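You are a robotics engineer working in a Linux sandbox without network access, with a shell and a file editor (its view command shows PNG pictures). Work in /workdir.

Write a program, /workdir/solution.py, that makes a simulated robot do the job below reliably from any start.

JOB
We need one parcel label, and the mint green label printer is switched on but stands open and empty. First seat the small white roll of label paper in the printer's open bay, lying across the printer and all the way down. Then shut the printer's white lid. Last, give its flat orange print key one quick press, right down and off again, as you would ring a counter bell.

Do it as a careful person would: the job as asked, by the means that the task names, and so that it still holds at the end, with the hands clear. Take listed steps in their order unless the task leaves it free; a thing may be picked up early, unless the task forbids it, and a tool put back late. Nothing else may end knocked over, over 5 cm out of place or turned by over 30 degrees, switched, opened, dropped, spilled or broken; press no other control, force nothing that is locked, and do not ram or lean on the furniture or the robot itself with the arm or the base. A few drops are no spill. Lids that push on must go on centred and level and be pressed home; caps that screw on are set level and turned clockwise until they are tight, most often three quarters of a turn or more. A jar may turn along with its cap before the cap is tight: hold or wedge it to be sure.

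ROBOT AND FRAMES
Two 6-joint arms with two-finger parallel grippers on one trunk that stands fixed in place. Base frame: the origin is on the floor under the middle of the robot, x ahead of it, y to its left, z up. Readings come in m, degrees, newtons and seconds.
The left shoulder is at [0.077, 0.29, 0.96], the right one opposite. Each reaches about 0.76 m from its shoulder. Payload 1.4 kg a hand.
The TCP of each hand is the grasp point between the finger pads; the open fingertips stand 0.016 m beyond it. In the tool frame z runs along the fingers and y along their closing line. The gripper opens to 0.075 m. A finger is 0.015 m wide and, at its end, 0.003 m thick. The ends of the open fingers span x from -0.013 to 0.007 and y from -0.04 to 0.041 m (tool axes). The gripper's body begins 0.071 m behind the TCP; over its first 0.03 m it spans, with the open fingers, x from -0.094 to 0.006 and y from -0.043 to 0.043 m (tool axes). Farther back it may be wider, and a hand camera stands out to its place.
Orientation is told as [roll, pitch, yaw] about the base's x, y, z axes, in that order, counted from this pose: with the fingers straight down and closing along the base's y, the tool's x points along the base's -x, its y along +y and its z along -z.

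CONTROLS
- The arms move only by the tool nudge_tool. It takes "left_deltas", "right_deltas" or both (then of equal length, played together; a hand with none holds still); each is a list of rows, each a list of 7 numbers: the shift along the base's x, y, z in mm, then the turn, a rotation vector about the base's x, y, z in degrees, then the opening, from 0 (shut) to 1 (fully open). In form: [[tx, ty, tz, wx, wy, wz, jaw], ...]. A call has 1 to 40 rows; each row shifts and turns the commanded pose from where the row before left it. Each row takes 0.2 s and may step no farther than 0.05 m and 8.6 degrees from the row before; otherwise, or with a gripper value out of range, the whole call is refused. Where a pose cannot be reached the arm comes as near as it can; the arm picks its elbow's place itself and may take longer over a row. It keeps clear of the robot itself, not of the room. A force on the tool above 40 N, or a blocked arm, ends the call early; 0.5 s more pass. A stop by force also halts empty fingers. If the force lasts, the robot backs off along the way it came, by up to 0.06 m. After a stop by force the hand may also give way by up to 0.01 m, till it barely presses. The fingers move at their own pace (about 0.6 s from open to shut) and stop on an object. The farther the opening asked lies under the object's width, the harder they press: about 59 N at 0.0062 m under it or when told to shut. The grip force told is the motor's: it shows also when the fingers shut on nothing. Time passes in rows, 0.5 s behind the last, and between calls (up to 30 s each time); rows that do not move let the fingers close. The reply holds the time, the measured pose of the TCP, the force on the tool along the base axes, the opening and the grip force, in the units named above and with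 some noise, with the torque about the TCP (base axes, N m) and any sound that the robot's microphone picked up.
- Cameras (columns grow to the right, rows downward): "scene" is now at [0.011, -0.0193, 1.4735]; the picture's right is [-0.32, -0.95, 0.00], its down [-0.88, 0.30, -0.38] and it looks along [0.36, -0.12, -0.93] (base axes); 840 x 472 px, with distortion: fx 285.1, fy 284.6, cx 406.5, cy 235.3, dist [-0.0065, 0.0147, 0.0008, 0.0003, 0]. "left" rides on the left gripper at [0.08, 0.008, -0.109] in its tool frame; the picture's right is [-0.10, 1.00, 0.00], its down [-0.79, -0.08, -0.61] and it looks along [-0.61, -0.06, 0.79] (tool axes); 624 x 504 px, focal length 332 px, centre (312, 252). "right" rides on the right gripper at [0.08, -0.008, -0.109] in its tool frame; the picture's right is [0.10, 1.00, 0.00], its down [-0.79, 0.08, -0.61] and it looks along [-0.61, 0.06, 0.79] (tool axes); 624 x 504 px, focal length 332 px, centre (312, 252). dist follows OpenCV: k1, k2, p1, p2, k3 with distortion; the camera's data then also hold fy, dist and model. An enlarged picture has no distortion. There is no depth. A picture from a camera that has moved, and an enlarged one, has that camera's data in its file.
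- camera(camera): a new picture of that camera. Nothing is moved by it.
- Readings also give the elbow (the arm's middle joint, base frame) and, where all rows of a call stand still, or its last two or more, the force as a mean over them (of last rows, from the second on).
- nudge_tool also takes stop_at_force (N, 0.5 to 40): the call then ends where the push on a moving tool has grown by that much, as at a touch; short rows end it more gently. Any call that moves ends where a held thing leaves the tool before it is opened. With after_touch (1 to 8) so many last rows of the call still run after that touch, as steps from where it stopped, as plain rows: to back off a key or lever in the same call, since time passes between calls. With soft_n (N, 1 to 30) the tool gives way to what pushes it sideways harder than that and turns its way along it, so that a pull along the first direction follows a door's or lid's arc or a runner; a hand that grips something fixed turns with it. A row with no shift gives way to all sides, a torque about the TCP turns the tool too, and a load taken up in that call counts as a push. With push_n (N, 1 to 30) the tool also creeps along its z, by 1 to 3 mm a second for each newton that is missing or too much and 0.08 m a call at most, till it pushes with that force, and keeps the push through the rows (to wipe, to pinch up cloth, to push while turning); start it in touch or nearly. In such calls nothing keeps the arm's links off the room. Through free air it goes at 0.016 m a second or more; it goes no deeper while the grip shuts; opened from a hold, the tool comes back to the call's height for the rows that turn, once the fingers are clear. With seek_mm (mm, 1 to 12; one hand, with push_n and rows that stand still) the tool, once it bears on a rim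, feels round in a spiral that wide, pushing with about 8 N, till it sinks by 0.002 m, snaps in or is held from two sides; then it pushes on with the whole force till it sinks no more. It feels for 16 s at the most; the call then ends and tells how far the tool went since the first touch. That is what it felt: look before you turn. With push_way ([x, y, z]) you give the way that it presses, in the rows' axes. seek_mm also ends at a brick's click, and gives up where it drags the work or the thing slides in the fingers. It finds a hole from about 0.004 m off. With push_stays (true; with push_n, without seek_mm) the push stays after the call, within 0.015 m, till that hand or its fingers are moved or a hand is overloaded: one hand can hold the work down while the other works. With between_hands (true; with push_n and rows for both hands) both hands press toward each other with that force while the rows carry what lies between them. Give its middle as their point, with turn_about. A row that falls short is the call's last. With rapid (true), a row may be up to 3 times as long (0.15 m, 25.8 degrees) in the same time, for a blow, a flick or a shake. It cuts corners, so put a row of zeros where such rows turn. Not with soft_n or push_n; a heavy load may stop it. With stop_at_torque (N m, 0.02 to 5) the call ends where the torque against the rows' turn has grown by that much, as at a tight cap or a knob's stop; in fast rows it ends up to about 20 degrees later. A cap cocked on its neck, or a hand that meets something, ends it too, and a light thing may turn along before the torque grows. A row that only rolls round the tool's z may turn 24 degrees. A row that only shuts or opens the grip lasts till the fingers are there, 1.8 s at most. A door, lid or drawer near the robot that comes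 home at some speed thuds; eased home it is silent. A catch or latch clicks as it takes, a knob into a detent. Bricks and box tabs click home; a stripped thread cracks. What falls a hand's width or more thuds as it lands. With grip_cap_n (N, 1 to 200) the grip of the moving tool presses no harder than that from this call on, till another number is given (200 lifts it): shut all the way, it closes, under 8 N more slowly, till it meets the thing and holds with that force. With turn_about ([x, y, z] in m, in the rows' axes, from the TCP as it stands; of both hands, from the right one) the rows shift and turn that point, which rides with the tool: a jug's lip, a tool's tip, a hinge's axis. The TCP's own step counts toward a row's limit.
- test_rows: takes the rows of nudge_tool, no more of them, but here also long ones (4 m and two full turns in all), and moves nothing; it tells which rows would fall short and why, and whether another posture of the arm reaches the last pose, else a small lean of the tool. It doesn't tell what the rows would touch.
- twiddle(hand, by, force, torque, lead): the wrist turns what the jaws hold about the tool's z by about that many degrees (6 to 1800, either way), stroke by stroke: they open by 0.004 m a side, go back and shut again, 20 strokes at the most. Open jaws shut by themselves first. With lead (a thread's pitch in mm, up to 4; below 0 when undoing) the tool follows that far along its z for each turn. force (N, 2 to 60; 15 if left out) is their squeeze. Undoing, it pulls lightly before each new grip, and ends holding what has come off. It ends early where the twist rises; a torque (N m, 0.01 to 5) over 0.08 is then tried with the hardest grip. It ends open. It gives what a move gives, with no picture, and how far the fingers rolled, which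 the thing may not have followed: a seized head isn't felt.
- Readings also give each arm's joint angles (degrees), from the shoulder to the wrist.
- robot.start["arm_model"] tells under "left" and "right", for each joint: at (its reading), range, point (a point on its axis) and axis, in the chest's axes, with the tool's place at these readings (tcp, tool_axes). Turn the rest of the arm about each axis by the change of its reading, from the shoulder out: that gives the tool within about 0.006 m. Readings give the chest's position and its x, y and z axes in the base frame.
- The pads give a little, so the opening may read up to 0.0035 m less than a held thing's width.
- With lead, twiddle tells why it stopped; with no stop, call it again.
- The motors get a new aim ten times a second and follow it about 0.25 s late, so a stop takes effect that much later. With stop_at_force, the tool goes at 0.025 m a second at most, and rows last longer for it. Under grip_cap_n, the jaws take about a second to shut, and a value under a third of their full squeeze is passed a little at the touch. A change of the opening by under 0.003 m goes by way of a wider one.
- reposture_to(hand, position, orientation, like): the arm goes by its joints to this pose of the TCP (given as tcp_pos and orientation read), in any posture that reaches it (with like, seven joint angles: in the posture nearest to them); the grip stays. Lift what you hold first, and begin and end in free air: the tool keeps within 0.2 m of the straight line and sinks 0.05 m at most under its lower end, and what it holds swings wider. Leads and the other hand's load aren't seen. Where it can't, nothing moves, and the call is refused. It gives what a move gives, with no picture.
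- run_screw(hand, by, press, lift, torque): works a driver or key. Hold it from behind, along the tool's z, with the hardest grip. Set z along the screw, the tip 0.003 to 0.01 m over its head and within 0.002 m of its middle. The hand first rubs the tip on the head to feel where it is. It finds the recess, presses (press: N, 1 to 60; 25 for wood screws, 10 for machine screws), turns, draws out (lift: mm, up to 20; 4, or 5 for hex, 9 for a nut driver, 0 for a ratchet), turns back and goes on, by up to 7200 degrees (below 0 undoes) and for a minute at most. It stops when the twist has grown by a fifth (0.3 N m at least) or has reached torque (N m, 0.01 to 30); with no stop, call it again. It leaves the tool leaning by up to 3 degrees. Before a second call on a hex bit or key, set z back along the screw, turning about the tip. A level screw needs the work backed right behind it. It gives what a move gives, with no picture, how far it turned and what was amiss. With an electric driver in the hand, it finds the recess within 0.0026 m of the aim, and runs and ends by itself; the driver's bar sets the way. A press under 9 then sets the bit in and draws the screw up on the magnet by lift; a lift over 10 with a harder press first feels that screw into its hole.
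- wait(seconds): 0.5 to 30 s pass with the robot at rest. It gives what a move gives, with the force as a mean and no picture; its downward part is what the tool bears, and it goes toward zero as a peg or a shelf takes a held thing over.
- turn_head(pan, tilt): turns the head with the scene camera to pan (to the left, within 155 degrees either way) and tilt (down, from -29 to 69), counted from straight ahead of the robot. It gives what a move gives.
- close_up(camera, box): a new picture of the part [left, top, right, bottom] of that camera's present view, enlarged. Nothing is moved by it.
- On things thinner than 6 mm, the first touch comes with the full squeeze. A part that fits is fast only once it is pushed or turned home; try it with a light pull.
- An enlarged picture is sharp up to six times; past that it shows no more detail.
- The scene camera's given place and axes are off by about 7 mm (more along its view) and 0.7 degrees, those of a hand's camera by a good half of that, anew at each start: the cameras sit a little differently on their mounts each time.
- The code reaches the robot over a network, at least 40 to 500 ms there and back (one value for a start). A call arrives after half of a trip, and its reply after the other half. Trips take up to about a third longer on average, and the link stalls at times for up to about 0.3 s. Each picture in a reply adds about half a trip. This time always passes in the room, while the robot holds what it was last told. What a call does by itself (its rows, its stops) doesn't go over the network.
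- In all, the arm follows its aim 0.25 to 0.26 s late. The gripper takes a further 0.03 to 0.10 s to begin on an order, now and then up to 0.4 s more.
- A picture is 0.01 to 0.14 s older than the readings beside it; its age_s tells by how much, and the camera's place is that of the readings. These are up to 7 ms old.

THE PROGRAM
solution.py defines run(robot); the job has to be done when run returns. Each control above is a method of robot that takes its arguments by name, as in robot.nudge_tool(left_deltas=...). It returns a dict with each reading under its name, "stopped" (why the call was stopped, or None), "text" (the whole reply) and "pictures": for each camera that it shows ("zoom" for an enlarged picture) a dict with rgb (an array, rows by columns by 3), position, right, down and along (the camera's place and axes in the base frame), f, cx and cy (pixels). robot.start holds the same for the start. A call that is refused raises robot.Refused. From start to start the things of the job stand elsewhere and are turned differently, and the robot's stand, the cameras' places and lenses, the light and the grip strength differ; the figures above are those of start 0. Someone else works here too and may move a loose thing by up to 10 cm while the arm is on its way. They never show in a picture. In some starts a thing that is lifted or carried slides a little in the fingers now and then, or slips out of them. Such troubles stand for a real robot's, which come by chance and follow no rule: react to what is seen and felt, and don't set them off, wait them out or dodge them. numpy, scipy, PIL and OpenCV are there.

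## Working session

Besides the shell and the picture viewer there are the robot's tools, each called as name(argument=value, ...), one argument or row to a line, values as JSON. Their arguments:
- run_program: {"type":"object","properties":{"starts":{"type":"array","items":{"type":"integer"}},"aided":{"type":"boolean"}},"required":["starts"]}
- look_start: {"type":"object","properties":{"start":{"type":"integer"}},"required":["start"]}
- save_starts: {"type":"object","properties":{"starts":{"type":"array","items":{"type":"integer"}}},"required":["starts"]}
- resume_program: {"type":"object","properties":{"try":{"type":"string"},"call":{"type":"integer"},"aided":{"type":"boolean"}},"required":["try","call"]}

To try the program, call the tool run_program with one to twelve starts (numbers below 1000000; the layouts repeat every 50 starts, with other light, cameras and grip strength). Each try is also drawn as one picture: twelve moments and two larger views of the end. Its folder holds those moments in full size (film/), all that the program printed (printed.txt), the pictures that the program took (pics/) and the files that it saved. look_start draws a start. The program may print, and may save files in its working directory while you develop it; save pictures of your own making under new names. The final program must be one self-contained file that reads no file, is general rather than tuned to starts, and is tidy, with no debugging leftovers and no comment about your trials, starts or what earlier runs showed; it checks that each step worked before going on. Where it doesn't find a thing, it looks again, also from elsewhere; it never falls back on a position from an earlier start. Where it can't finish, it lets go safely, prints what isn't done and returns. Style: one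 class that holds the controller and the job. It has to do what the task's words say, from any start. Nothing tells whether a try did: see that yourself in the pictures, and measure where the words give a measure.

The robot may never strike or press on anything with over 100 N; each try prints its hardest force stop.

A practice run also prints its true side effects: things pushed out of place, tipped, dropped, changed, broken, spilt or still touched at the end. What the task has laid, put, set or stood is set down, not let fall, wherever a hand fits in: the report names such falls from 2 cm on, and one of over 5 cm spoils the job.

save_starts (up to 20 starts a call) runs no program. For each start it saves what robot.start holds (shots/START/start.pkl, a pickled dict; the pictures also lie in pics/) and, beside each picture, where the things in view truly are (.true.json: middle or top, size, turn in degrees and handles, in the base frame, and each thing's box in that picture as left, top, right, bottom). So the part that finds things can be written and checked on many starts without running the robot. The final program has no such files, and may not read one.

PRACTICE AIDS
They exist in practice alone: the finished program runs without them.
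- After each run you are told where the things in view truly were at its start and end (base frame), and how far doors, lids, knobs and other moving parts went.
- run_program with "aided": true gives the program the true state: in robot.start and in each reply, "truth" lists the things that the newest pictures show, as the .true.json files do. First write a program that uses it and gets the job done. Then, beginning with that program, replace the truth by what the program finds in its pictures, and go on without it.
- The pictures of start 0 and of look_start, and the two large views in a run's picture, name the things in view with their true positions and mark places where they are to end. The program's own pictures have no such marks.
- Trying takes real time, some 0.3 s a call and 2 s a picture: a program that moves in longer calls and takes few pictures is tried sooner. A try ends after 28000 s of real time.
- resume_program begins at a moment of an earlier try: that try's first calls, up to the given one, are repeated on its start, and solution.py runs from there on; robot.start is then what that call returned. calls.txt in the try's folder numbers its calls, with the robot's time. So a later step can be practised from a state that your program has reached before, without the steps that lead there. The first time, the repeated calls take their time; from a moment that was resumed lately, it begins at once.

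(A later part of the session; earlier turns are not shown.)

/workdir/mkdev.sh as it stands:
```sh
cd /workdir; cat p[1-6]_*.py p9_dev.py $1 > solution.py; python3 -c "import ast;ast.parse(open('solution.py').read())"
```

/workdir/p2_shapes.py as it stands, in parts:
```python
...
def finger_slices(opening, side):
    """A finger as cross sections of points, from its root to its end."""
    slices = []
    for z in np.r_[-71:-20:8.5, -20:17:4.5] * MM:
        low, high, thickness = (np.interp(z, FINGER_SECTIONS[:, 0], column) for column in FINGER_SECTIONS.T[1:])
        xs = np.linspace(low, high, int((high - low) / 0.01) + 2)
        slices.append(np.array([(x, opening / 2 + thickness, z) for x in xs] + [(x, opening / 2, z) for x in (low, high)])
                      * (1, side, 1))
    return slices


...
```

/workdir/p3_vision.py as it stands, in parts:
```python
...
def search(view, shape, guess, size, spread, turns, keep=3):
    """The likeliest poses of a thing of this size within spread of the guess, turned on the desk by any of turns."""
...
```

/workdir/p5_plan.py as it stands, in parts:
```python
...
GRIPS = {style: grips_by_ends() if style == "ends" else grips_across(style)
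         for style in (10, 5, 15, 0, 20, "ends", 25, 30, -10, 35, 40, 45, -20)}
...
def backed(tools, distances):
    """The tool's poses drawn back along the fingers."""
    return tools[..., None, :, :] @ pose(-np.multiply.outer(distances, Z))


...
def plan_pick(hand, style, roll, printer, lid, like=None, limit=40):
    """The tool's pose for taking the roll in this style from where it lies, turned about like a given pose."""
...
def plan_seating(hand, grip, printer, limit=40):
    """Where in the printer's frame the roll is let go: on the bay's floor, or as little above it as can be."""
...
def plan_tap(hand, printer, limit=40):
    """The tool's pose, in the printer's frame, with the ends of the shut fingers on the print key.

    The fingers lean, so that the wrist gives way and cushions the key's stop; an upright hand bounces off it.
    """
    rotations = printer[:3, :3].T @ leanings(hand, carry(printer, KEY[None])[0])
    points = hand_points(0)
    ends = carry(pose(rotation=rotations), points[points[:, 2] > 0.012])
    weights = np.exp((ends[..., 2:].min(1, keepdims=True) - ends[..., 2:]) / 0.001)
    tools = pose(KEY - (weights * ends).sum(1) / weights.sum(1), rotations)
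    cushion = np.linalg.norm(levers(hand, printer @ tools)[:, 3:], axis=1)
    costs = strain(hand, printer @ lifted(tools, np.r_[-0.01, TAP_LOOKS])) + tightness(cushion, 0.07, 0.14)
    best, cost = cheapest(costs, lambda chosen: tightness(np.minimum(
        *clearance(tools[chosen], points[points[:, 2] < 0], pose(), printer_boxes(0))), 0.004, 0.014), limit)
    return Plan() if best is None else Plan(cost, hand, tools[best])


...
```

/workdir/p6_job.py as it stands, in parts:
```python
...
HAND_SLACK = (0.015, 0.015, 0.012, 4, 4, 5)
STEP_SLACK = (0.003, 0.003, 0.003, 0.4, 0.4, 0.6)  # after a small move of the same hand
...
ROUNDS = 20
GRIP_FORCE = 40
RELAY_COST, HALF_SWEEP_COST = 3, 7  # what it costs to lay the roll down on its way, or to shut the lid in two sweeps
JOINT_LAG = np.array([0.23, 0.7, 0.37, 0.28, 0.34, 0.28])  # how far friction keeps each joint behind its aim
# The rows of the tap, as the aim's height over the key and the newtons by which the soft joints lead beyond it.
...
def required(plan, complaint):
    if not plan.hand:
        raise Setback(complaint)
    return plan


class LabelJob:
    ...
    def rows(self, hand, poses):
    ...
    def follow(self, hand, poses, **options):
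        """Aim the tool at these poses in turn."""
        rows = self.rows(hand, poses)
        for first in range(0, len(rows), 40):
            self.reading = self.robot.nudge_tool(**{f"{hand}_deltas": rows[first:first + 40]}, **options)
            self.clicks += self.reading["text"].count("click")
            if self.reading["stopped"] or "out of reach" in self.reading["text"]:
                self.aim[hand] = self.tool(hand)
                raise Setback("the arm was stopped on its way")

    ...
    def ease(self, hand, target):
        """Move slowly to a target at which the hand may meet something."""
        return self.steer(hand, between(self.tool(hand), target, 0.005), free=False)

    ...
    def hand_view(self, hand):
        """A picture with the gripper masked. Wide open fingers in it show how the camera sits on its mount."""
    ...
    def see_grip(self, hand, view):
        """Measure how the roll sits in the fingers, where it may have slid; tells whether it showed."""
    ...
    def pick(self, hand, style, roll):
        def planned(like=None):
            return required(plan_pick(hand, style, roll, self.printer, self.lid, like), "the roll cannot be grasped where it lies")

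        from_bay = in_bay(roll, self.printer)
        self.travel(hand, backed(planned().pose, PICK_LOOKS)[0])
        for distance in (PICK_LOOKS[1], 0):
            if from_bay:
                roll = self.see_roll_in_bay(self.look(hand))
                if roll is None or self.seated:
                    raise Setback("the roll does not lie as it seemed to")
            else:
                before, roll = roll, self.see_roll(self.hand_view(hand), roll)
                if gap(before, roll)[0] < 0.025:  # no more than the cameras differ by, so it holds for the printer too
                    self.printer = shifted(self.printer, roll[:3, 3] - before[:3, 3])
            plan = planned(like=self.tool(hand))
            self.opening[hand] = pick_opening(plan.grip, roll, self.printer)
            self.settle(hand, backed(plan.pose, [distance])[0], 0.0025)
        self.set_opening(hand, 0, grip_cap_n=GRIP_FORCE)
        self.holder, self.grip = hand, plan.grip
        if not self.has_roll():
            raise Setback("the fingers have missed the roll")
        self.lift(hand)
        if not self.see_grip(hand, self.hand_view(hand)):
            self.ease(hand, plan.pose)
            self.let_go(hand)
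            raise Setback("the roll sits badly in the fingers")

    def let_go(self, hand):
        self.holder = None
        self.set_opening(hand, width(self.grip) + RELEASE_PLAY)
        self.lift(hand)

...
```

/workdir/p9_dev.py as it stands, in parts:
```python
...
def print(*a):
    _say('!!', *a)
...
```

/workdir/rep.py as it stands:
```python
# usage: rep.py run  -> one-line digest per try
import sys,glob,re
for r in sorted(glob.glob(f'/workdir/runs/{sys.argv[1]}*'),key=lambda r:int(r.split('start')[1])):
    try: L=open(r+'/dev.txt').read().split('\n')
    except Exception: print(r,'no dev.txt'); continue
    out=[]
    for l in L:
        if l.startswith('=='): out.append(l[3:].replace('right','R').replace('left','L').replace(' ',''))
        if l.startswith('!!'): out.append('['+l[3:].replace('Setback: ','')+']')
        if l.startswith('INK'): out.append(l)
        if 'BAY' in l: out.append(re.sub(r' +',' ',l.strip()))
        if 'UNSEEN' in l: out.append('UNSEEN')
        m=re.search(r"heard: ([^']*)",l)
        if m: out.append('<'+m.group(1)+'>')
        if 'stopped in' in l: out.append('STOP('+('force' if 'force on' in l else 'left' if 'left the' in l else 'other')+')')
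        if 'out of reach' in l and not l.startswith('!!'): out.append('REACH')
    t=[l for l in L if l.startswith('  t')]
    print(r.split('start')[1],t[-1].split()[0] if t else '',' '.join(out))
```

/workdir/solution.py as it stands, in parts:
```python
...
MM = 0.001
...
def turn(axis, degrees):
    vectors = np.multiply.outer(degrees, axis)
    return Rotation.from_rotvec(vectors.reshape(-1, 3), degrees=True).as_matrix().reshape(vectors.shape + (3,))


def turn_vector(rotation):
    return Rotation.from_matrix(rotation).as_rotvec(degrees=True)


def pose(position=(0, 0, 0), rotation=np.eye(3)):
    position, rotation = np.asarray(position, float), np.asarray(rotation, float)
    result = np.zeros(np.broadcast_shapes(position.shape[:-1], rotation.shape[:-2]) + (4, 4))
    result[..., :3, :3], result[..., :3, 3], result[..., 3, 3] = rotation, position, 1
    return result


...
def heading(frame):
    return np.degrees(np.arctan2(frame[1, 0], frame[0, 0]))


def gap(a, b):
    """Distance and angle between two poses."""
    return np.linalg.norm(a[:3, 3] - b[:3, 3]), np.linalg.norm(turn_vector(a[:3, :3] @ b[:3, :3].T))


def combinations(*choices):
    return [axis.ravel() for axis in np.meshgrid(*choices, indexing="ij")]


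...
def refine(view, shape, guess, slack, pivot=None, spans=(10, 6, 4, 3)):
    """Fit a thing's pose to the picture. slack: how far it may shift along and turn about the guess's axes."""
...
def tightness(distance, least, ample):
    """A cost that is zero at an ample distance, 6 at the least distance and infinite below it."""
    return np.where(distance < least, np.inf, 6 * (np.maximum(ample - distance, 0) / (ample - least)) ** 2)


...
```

View /workdir/v/lv.png

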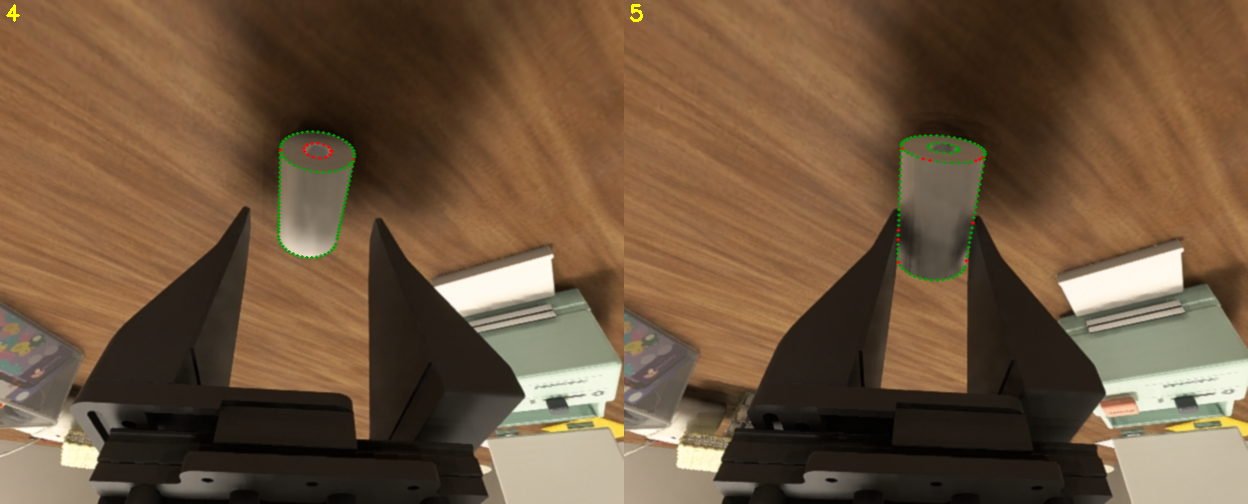

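```bash
cd /workdir; python3 - <<'EOF'
s=open('p6_job.py').read()
old='''        if not self.see_grip(hand, self.hand_view(hand)):
            self.ease(hand, plan.pose)
            self.let_go(hand)
'''
new='''        seen = self.see_grip(hand, self.hand_view(hand))
        slide = (self.grip - plan.grip)[2, 3]
        if not seen or slide > LONGEST_SLIDE:
            self.ease(hand, backed(plan.pose, [slide])[0])
            self.let_go(hand)
'''
assert old in s
s=s.replace(old,new)
s=s.replace('''GRIP_FORCE = 40
''','''GRIP_FORCE = 40
LONGEST_SLIDE = 0.009  # a roll that has slid farther toward the fingertips is grasped anew
''')
open('p6_job.py','w').write(s)
EOF
cat > k5.py <<'EOF'
import glob,re
# measured depth of the grip right after each pick
out=[]
for r in sorted(glob.glob('runs/03[2-9]*')+glob.glob('runs/05[5-9]*')):
    try: L=open(r+'/dev.txt').read().split('\n')
    except Exception: continue
    st=None
    for l in L:
        if l.startswith('== pick'): st=l.split()[-1]
        elif l.startswith('=='): st=None
        m=re.search(r'grip \[([^\]]*)\]',l)
        if m and st:
            z=float(m.group(1).split()[2]); out.append((st,z,r[5:])); st=None
for k in sorted({o[0] for o in out}):
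    print(k,' '.join(f'{z:.0f}' for z in sorted(o[1] for o in out if o[0]==k)))
print([o for o in out if (o[0]!='ends' and o[1]>15) or o[1]>25])
EOF
python3 k5.py; sh mkdev.sh
```

```text
0 2 3 3 3 3 5 5 5 6 7 7 8 14
10 4 5 5 5 5 5 5 5 5 6 6 6 6 6 6 7 7 7 8 8 8 8 9 10 20 20
15 5 6 6 6 6 7 8 8 11 20
20 6 7 7 8 8
25 4 6 6 7 8 8 8 8 8 8 10 10 17 23
30 6 6 6 7 7 7 7 7 8 8 8 8 8 9 9
35 6 7 7 8 8 9 10
40 7 9 18
45 9 13
5 4 4 4 4 5 5 5 5 6 7
ends 14 15 16 16 16 16 17 17 17 17 17 17 18 18 18 19 19 19 20 20 20 20 20
[('10', 19.5, '037_start112'), ('25', 22.7, '037_start119'), ('25', 16.9, '037_start135'), ('15', 20.0, '055_start126'), ('40', 17.9, '055_start126'), ('10', 20.3, '055_start132')]
```

```bash
cd /workdir; grep -n "LONGEST_SLIDE" solution.py; tail -3 solution.py
```

```text
969:LONGEST_SLIDE = 0.009  # a roll that has slid farther toward the fingertips is grasped anew
1320:        if not seen or slide > LONGEST_SLIDE:
        job.run()
    finally:
        _pk.dump(_LOG, open('log.pkl', 'wb')); open('dev.txt', 'w').write('\n'.join(_lines) + '\n')
```

run_program(
  starts=[126,132,119,138,139,150,151,152,153,154,155,156],
)

```text
start 126: the program ran to its end; ended at 155 s after 85 calls; force stops 0; side effects: none; picture: runs/056_start126/film.png
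truly, at the start (base frame, m): thermal label roll middle [0.547, -0.177, 0.766], turned 27.0 degrees; printer roll bay top [0.614, 0.094, 0.762], turned -27.0 degrees; printer roll lid middle [0.638, 0.141, 0.846], turned to 105.0 degrees (shut 0.0, open 105.0); print key middle [0.603, 0.013, 0.813], slid to -0.0 (shut 0.0, open 0.002); printer power switch middle [0.575, 0.045, 0.813], slid to 0.012 (shut 0.0, open 0.012); label printer middle [0.587, 0.042, 0.779], turned -27.0 degrees
truly, at the end (base frame, m): printer roll bay top [0.613, 0.094, 0.762], turned -27.0 degrees; printer roll lid middle [0.614, 0.095, 0.802], turned to -0.0 degrees (shut 0.0, open 105.0); print key middle [0.603, 0.013, 0.814], slid to -0.0 (shut 0.0, open 0.002)
truly, parts that move: printer roll lid turns from 0 (shut) to 105 (open) degrees: 105 at the start, -0 to 105 on the way, -0 at the end; print key slides from 0 (shut) to 2 (open) mm: -0 at the start, -0 to -0 on the way, -0 at the end; printer power switch slides from 0 (shut) to 12 (open) mm: 12 at the start, 12 to 12 on the way, 12 at the end; wax warmer switch slides from 0 (shut) to 12 (open) mm: 0 at the start, 0 to 0 on the way, 0 at the end

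start 132: the program ran to its end; ended at 165 s after 79 calls; force stops 0; side effects: none; picture: runs/056_start132/film.png
truly, at the start (base frame, m): thermal label roll middle [0.454, -0.126, 0.766], turned -158.0 degrees; printer roll bay top [0.5, 0.113, 0.762], turned -171.0 degrees; printer roll lid middle [0.509, 0.061, 0.846], turned to 105.0 degrees (shut 0.0, open 105.0); print key middle [0.46, 0.185, 0.813], slid to -0.0 (shut 0.0, open 0.002); printer power switch middle [0.502, 0.176, 0.813], slid to 0.012 (shut 0.0, open 0.012); label printer middle [0.491, 0.171, 0.779], turned -171.0 degrees; index card middle [0.64, 0.29, 0.751], turned -87.0 degrees
truly, at the end (base frame, m): printer roll bay top [0.5, 0.113, 0.762], turned -171.0 degrees; printer roll lid middle [0.501, 0.112, 0.802], turned to -0.0 degrees (shut 0.0, open 105.0); print key middle [0.46, 0.185, 0.814], slid to -0.0 (shut 0.0, open 0.002); printer power switch middle [0.502, 0.176, 0.813], slid to 0.012 (shut 0.0, open 0.012); label printer middle [0.491, 0.171, 0.779], turned -171.0 degrees
truly, parts that move: printer roll lid turns from 0 (shut) to 105 (open) degrees: 105 at the start, -0 to 105 on the way, -0 at the end; print key slides from 0 (shut) to 2 (open) mm: -0 at the start, -0 to -0 on the way, -0 at the end; printer power switch slides from 0 (shut) to 12 (open) mm: 12 at the start, 12 to 12 on the way, 12 at the end; wax warmer switch slides from 0 (shut) to 12 (open) mm: 0 at the start, 0 to 0 on the way, 0 at the end

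start 119: the program ran to its end; ended at 107 s after 62 calls; force stops 0; side effects: none; picture: runs/056_start119/film.png
truly, at the start (base frame, m): thermal label roll middle [0.44, -0.199, 0.766], turned -105.0 degrees; printer roll bay top [0.462, 0.102, 0.762], turned 51.0 degrees; printer roll lid middle [0.421, 0.135, 0.846], turned to 105.0 degrees (shut 0.0, open 105.0); print key middle [0.54, 0.076, 0.813], slid to -0.0 (shut 0.0, open 0.002); printer power switch middle [0.503, 0.054, 0.813], slid to 0.012 (shut 0.0, open 0.012); label printer middle [0.508, 0.065, 0.779], turned 51.0 degrees
truly, at the end (base frame, m): printer roll bay top [0.462, 0.102, 0.762], turned 51.0 degrees; printer roll lid middle [0.461, 0.103, 0.802], turned to -0.0 degrees (shut 0.0, open 105.0); print key middle [0.54, 0.076, 0.814], slid to -0.0 (shut 0.0, open 0.002)
truly, parts that move: printer roll lid turns from 0 (shut) to 105 (open) degrees: 105 at the start, -0 to 105 on the way, -0 at the end; print key slides from 0 (shut) to 2 (open) mm: -0 at the start, -0 to -0 on the way, -0 at the end; printer power switch slides from 0 (shut) to 12 (open) mm: 12 at the start, 12 to 12 on the way, 12 at the end; wax warmer switch slides from 0 (shut) to 12 (open) mm: 0 at the start, 0 to 0 on the way, 0 at the end

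start 138: the program ran to its end; ended at 126 s after 62 calls; force stops 0; side effects: none; picture: runs/056_start138/film.png
truly, at the start (base frame, m): thermal label roll middle [0.442, -0.085, 0.766], turned -118.0 degrees; printer roll lid middle [0.396, 0.097, 0.846], turned to 105.0 degrees (shut 0.0, open 105.0); print key middle [0.525, 0.13, 0.813], slid to -0.0 (shut 0.0, open 0.002); printer power switch middle [0.511, 0.089, 0.813], slid to 0.012 (shut 0.0, open 0.012); label printer middle [0.507, 0.101, 0.779], turned 92.0 degrees
truly, at the end (base frame, m): printer roll bay top [0.449, 0.099, 0.762], turned 92.0 degrees; printer roll lid middle [0.448, 0.099, 0.802], turned to -0.0 degrees (shut 0.0, open 105.0); print key middle [0.525, 0.13, 0.814], slid to -0.0 (shut 0.0, open 0.002)
truly, parts that move: printer roll lid turns from 0 (shut) to 105 (open) degrees: 105 at the start, -0 to 105 on the way, -0 at the end; print key slides from 0 (shut) to 2 (open) mm: -0 at the start, -0 to -0 on the way, -0 at the end; printer power switch slides from 0 (shut) to 12 (open) mm: 12 at the start, 12 to 12 on the way, 12 at the end

start 139: the program ran to its end; ended at 117 s after 62 calls; force stops 0; side effects: none; picture: runs/056_start139/film.png
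truly, at the start (base frame, m): thermal label roll middle [0.417, -0.12, 0.766], turned -89.0 degrees; printer roll bay top [0.501, 0.194, 0.762], turned 47.0 degrees; printer roll lid middle [0.462, 0.23, 0.846], turned to 105.0 degrees (shut 0.0, open 105.0); print key middle [0.576, 0.161, 0.813], slid to -0.0 (shut 0.0, open 0.002); printer power switch middle [0.538, 0.143, 0.813], slid to 0.012 (shut 0.0, open 0.012); label printer middle [0.543, 0.154, 0.779], turned 47.0 degrees; index card middle [0.64, 0.34, 0.751], turned -87.0 degrees
truly, at the end (base frame, m): printer roll bay top [0.501, 0.194, 0.762], turned 47.0 degrees; printer roll lid middle [0.5, 0.195, 0.802], turned to -0.0 degrees (shut 0.0, open 105.0); print key middle [0.576, 0.161, 0.814], slid to -0.0 (shut 0.0, open 0.002)
truly, parts that move: printer roll lid turns from 0 (shut) to 105 (open) degrees: 105 at the start, -0 to 105 on the way, -0 at the end; print key slides from 0 (shut) to 2 (open) mm: -0 at the start, -0 to -0 on the way, -0 at the end; printer power switch slides from 0 (shut) to 12 (open) mm: 12 at the start, 12 to 12 on the way, 12 at the end; wax warmer switch slides from 0 (shut) to 12 (open) mm: 0 at the start, 0 to 0 on the way, 0 at the end

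start 150: the program ran to its end; ended at 168 s after 80 calls; force stops 0; side effects: none; picture: runs/056_start150/film.png
truly, at the start (base frame, m): thermal label roll middle [0.458, -0.218, 0.766], turned 41.0 degrees; printer roll bay top [0.546, 0.029, 0.762], turned 129.0 degrees; printer roll lid middle [0.505, -0.004, 0.846], turned to 105.0 degrees (shut 0.0, open 105.0); print key middle [0.589, 0.099, 0.813], slid to -0.0 (shut 0.0, open 0.002); printer power switch middle [0.602, 0.058, 0.813], slid to 0.012 (shut 0.0, open 0.012); label printer middle [0.592, 0.065, 0.779], turned 129.0 degrees
truly, at the end (base frame, m): printer roll bay top [0.547, 0.029, 0.762], turned 129.0 degrees; printer roll lid middle [0.545, 0.028, 0.802], turned to -0.0 degrees (shut 0.0, open 105.0); print key middle [0.589, 0.099, 0.814], slid to -0.0 (shut 0.0, open 0.002)
truly, parts that move: printer roll lid turns from 0 (shut) to 105 (open) degrees: 105 at the start, -0 to 105 on the way, -0 at the end; print key slides from 0 (shut) to 2 (open) mm: -0 at the start, -0 to -0 on the way, -0 at the end; printer power switch slides from 0 (shut) to 12 (open) mm: 12 at the start, 12 to 12 on the way, 12 at the end

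start 151: the program ran to its end; ended at 209 s after 103 calls; force stops 0; side effects: none; picture: runs/056_start151/film.png
truly, at the start (base frame, m): thermal label roll middle [0.569, -0.216, 0.766], turned -20.0 degrees; printer roll bay top [0.546, -0.111, 0.762], turned 152.0 degrees; printer roll lid middle [0.521, -0.158, 0.846], turned to 105.0 degrees (shut 0.0, open 105.0); print key middle [0.557, -0.03, 0.813], slid to -0.0 (shut 0.0, open 0.002); printer power switch middle [0.586, -0.062, 0.813], slid to 0.012 (shut 0.0, open 0.012); label printer middle [0.573, -0.06, 0.779], turned 152.0 degrees
truly, at the end (base frame, m): printer roll bay top [0.546, -0.111, 0.762], turned 152.0 degrees; printer roll lid middle [0.545, -0.113, 0.802], turned to -0.0 degrees (shut 0.0, open 105.0); print key middle [0.557, -0.03, 0.814], slid to -0.0 (shut 0.0, open 0.002)
truly, parts that move: printer roll lid turns from 0 (shut) to 105 (open) degrees: 105 at the start, -0 to 105 on the way, -0 at the end; print key slides from 0 (shut) to 2 (open) mm: -0 at the start, -0 to -0 on the way, -0 at the end; printer power switch slides from 0 (shut) to 12 (open) mm: 12 at the start, 12 to 12 on the way, 12 at the end

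start 152: the program ran to its end; ended at 149 s after 82 calls; force stops 0; side effects: none; picture: runs/056_start152/film.png
truly, at the start (base frame, m): thermal label roll middle [0.566, -0.119, 0.766], turned 143.0 degrees; printer roll bay top [0.53, 0.044, 0.762], turned 107.0 degrees; printer roll lid middle [0.48, 0.028, 0.846], turned to 105.0 degrees (shut 0.0, open 105.0); print key middle [0.596, 0.093, 0.813], slid to -0.0 (shut 0.0, open 0.002); printer power switch middle [0.593, 0.05, 0.813], slid to 0.012 (shut 0.0, open 0.012); label printer middle [0.586, 0.061, 0.779], turned 107.0 degrees
truly, at the end (base frame, m): printer roll bay top [0.53, 0.044, 0.762], turned 107.0 degrees; printer roll lid middle [0.529, 0.043, 0.802], turned to -0.0 degrees (shut 0.0, open 105.0); print key middle [0.596, 0.093, 0.814], slid to -0.0 (shut 0.0, open 0.002)
truly, parts that move: printer roll lid turns from 0 (shut) to 105 (open) degrees: 105 at the start, -0 to 105 on the way, -0 at the end; print key slides from 0 (shut) to 2 (open) mm: -0 at the start, -0 to -0 on the way, -0 at the end; printer power switch slides from 0 (shut) to 12 (open) mm: 12 at the start, 12 to 12 on the way, 12 at the end

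start 153: the program ran to its end; ended at 122 s after 62 calls; force stops 0; side effects: none; picture: runs/056_start153/film.png
truly, at the start (base frame, m): thermal label roll middle [0.598, -0.131, 0.766], turned 146.0 degrees; printer roll bay top [0.53, 0.095, 0.762], turned 26.0 degrees; printer roll lid middle [0.507, 0.143, 0.846], turned to 105.0 degrees (shut 0.0, open 105.0); print key middle [0.589, 0.038, 0.813], slid to -0.0 (shut 0.0, open 0.002); printer power switch middle [0.546, 0.034, 0.813], slid to 0.012 (shut 0.0, open 0.012); label printer middle [0.555, 0.042, 0.779], turned 26.0 degrees
truly, at the end (base frame, m): printer roll bay top [0.53, 0.095, 0.762], turned 26.0 degrees; printer roll lid middle [0.53, 0.096, 0.802], turned to -0.0 degrees (shut 0.0, open 105.0); print key middle [0.589, 0.038, 0.814], slid to -0.0 (shut 0.0, open 0.002)
truly, parts that move: printer roll lid turns from 0 (shut) to 105 (open) degrees: 105 at the start, -0 to 105 on the way, -0 at the end; print key slides from 0 (shut) to 2 (open) mm: -0 at the start, -0 to -0 on the way, -0 at the end; printer power switch slides from 0 (shut) to 12 (open) mm: 12 at the start, 12 to 12 on the way, 12 at the end

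start 154: the program ran to its end; ended at 121 s after 59 calls; force stops 0; side effects: none; picture: runs/056_start154/film.png
truly, at the start (base frame, m): thermal label roll middle [0.408, -0.094, 0.766], turned 9.0 degrees; printer roll bay top [0.443, 0.153, 0.762], turned 73.0 degrees; printer roll lid middle [0.393, 0.169, 0.846], turned to 105.0 degrees (shut 0.0, open 105.0); print key middle [0.525, 0.158, 0.813], slid to -0.0 (shut 0.0, open 0.002); printer power switch middle [0.499, 0.124, 0.813], slid to 0.012 (shut 0.0, open 0.012); label printer middle [0.499, 0.136, 0.779], turned 73.0 degrees
truly, at the end (base frame, m): printer roll bay top [0.443, 0.153, 0.762], turned 73.0 degrees; printer roll lid middle [0.442, 0.154, 0.802], turned to -0.0 degrees (shut 0.0, open 105.0); print key middle [0.525, 0.158, 0.814], slid to -0.0 (shut 0.0, open 0.002); printer power switch middle [0.499, 0.124, 0.813], slid to 0.012 (shut 0.0, open 0.012); label printer middle [0.499, 0.136, 0.779], turned 73.0 degrees
truly, parts that move: printer roll lid turns from 0 (shut) to 105 (open) degrees: 105 at the start, -0 to 105 on the way, -0 at the end; print key slides from 0 (shut) to 2 (open) mm: -0 at the start, -0 to -0 on the way, -0 at the end; printer power switch slides from 0 (shut) to 12 (open) mm: 12 at the start, 12 to 12 on the way, 12 at the end

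start 155: the program ran to its end; ended at 142 s after 86 calls; force stops 0; side effects: none; picture: runs/056_start155/film.png
truly, at the start (base frame, m): thermal label roll middle [0.548, -0.271, 0.766], turned 86.0 degrees; printer roll bay top [0.615, -0.003, 0.762], turned 6.0 degrees; printer roll lid middle [0.61, 0.049, 0.846], turned to 105.0 degrees (shut 0.0, open 105.0); print key middle [0.65, -0.077, 0.813], slid to -0.0 (shut 0.0, open 0.002); printer power switch middle [0.609, -0.066, 0.813], slid to 0.012 (shut 0.0, open 0.012); label printer middle [0.621, -0.061, 0.779], turned 6.0 degrees
truly, at the end (base frame, m): thermal label roll middle [0.617, -0.003, 0.778], turned 5.0 degrees; printer roll bay top [0.615, -0.003, 0.762], turned 6.0 degrees; printer roll lid middle [0.615, -0.002, 0.802], turned to -0.0 degrees (shut 0.0, open 105.0); print key middle [0.65, -0.077, 0.814], slid to -0.0 (shut 0.0, open 0.002)
truly, parts that move: printer roll lid turns from 0 (shut) to 105 (open) degrees: 105 at the start, -0 to 105 on the way, -0 at the end; print key slides from 0 (shut) to 2 (open) mm: -0 at the start, -0 to -0 on the way, -0 at the end; printer power switch slides from 0 (shut) to 12 (open) mm: 12 at the start, 12 to 12 on the way, 12 at the end; wax warmer switch slides from 0 (shut) to 12 (open) mm: 0 at the start, 0 to 0 on the way, 0 at the end

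start 156: the program ran to its end; ended at 120 s after 64 calls; force stops 0; side effects: none; picture: runs/056_start156/film.png
truly, at the start (base frame, m): thermal label roll middle [0.38, -0.166, 0.766], turned 90.0 degrees; printer roll bay top [0.525, 0.128, 0.762], turned 11.0 degrees; printer roll lid middle [0.515, 0.18, 0.846], turned to 105.0 degrees (shut 0.0, open 105.0); print key middle [0.567, 0.058, 0.813], slid to -0.0 (shut 0.0, open 0.002); printer power switch middle [0.525, 0.065, 0.813], slid to 0.012 (shut 0.0, open 0.012); label printer middle [0.536, 0.071, 0.779], turned 11.0 degrees; index card middle [0.69, 0.29, 0.751], turned -87.0 degrees
truly, at the end (base frame, m): printer roll bay top [0.525, 0.128, 0.762], turned 11.0 degrees; printer roll lid middle [0.525, 0.13, 0.802], turned to -0.0 degrees (shut 0.0, open 105.0); print key middle [0.567, 0.058, 0.814], slid to -0.0 (shut 0.0, open 0.002)
truly, parts that move: printer roll lid turns from 0 (shut) to 105 (open) degrees: 105 at the start, -0 to 105 on the way, -0 at the end; print key slides from 0 (shut) to 2 (open) mm: -0 at the start, -0 to -0 on the way, -0 at the end; printer power switch slides from 0 (shut) to 12 (open) mm: 12 at the start, 12 to 12 on the way, 12 at the end
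```

```bash
cd /workdir; python3 rep.py 056 | cut -c1-600
```

```text
119 t107.2 pickR25 seatR BAY [-0.5 1.2 27.3] [0. 0.1] True shut_lid <click> tap_key <click> INK True
126 t154.6 pickR15 lay_downL35 pickL30 seatL BAY [-1.3 0.8 28. ] [ 0.4 -0. ] True shut_lid <click> tap_key <click> INK None peer_at INK True
132 t164.7 pickR10 lay_downL5 pickL5 seatL BAY [-0.9 -1.7 27.7] [ 0.3 -0.5] True shut_lid <click> tap_key <click> INK True
138 t125.5 pickL0 seatL BAY [ 0.5 -1.4 27.9] [ 0.4 -0.3] True shut_lid <click> tap_key <click> INK True
139 t117.1 pickL25 seatL BAY [-1.5 0.6 27. ] [0.7 0.2] True shut_lid <click> tap_key <click> INK True
150 t167.4 pickR10 lay_downL30 pickL30 seatL BAY [-0.3 -2.1 27.9] [1. 0.1] True shut_lid <click> tap_key <click> INK True
151 t209.0 pickRends lay_downR25 pickR25 UNSEEN STOP(left) [the arm was stopped on its way.] pickR20 seatR BAY [-0.1 -0.7 27.7] [0.2 0.2] True shut_lid <click> tap_key <click> INK True
152 t149.3 pickRends lay_downL25 pickL25 seatL BAY [ 0.7 -0.7 27.8] [-0.2 -0.3] True shut_lid <click> tap_key <click> INK True
153 t122.4 pickR35 seatR BAY [-0.7 1.1 27.7] [-0.4 -0.1] True shut_lid <click> tap_key <click> INK None peer_at INK True
154 t120.6 pickL25 seatL BAY [-1.3 -0.7 28.8] [0.3 0.5] True shut_lid <click> tap_key <click> INK True
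155 t141.6 pickR40 seatR [the roll does not go in between its guides.] seatR BAY [ 0.1 1.4 28. ] [0.2 0.3] True shut_lid <click> tap_key <click> INK None peer_at INK True
156 t120.3 pickL30 seatL BAY [ 1.6 0.4 27.7] [0.2 1.1] True shut_lid <click> tap_key <click> INK None peer_at INK True
```

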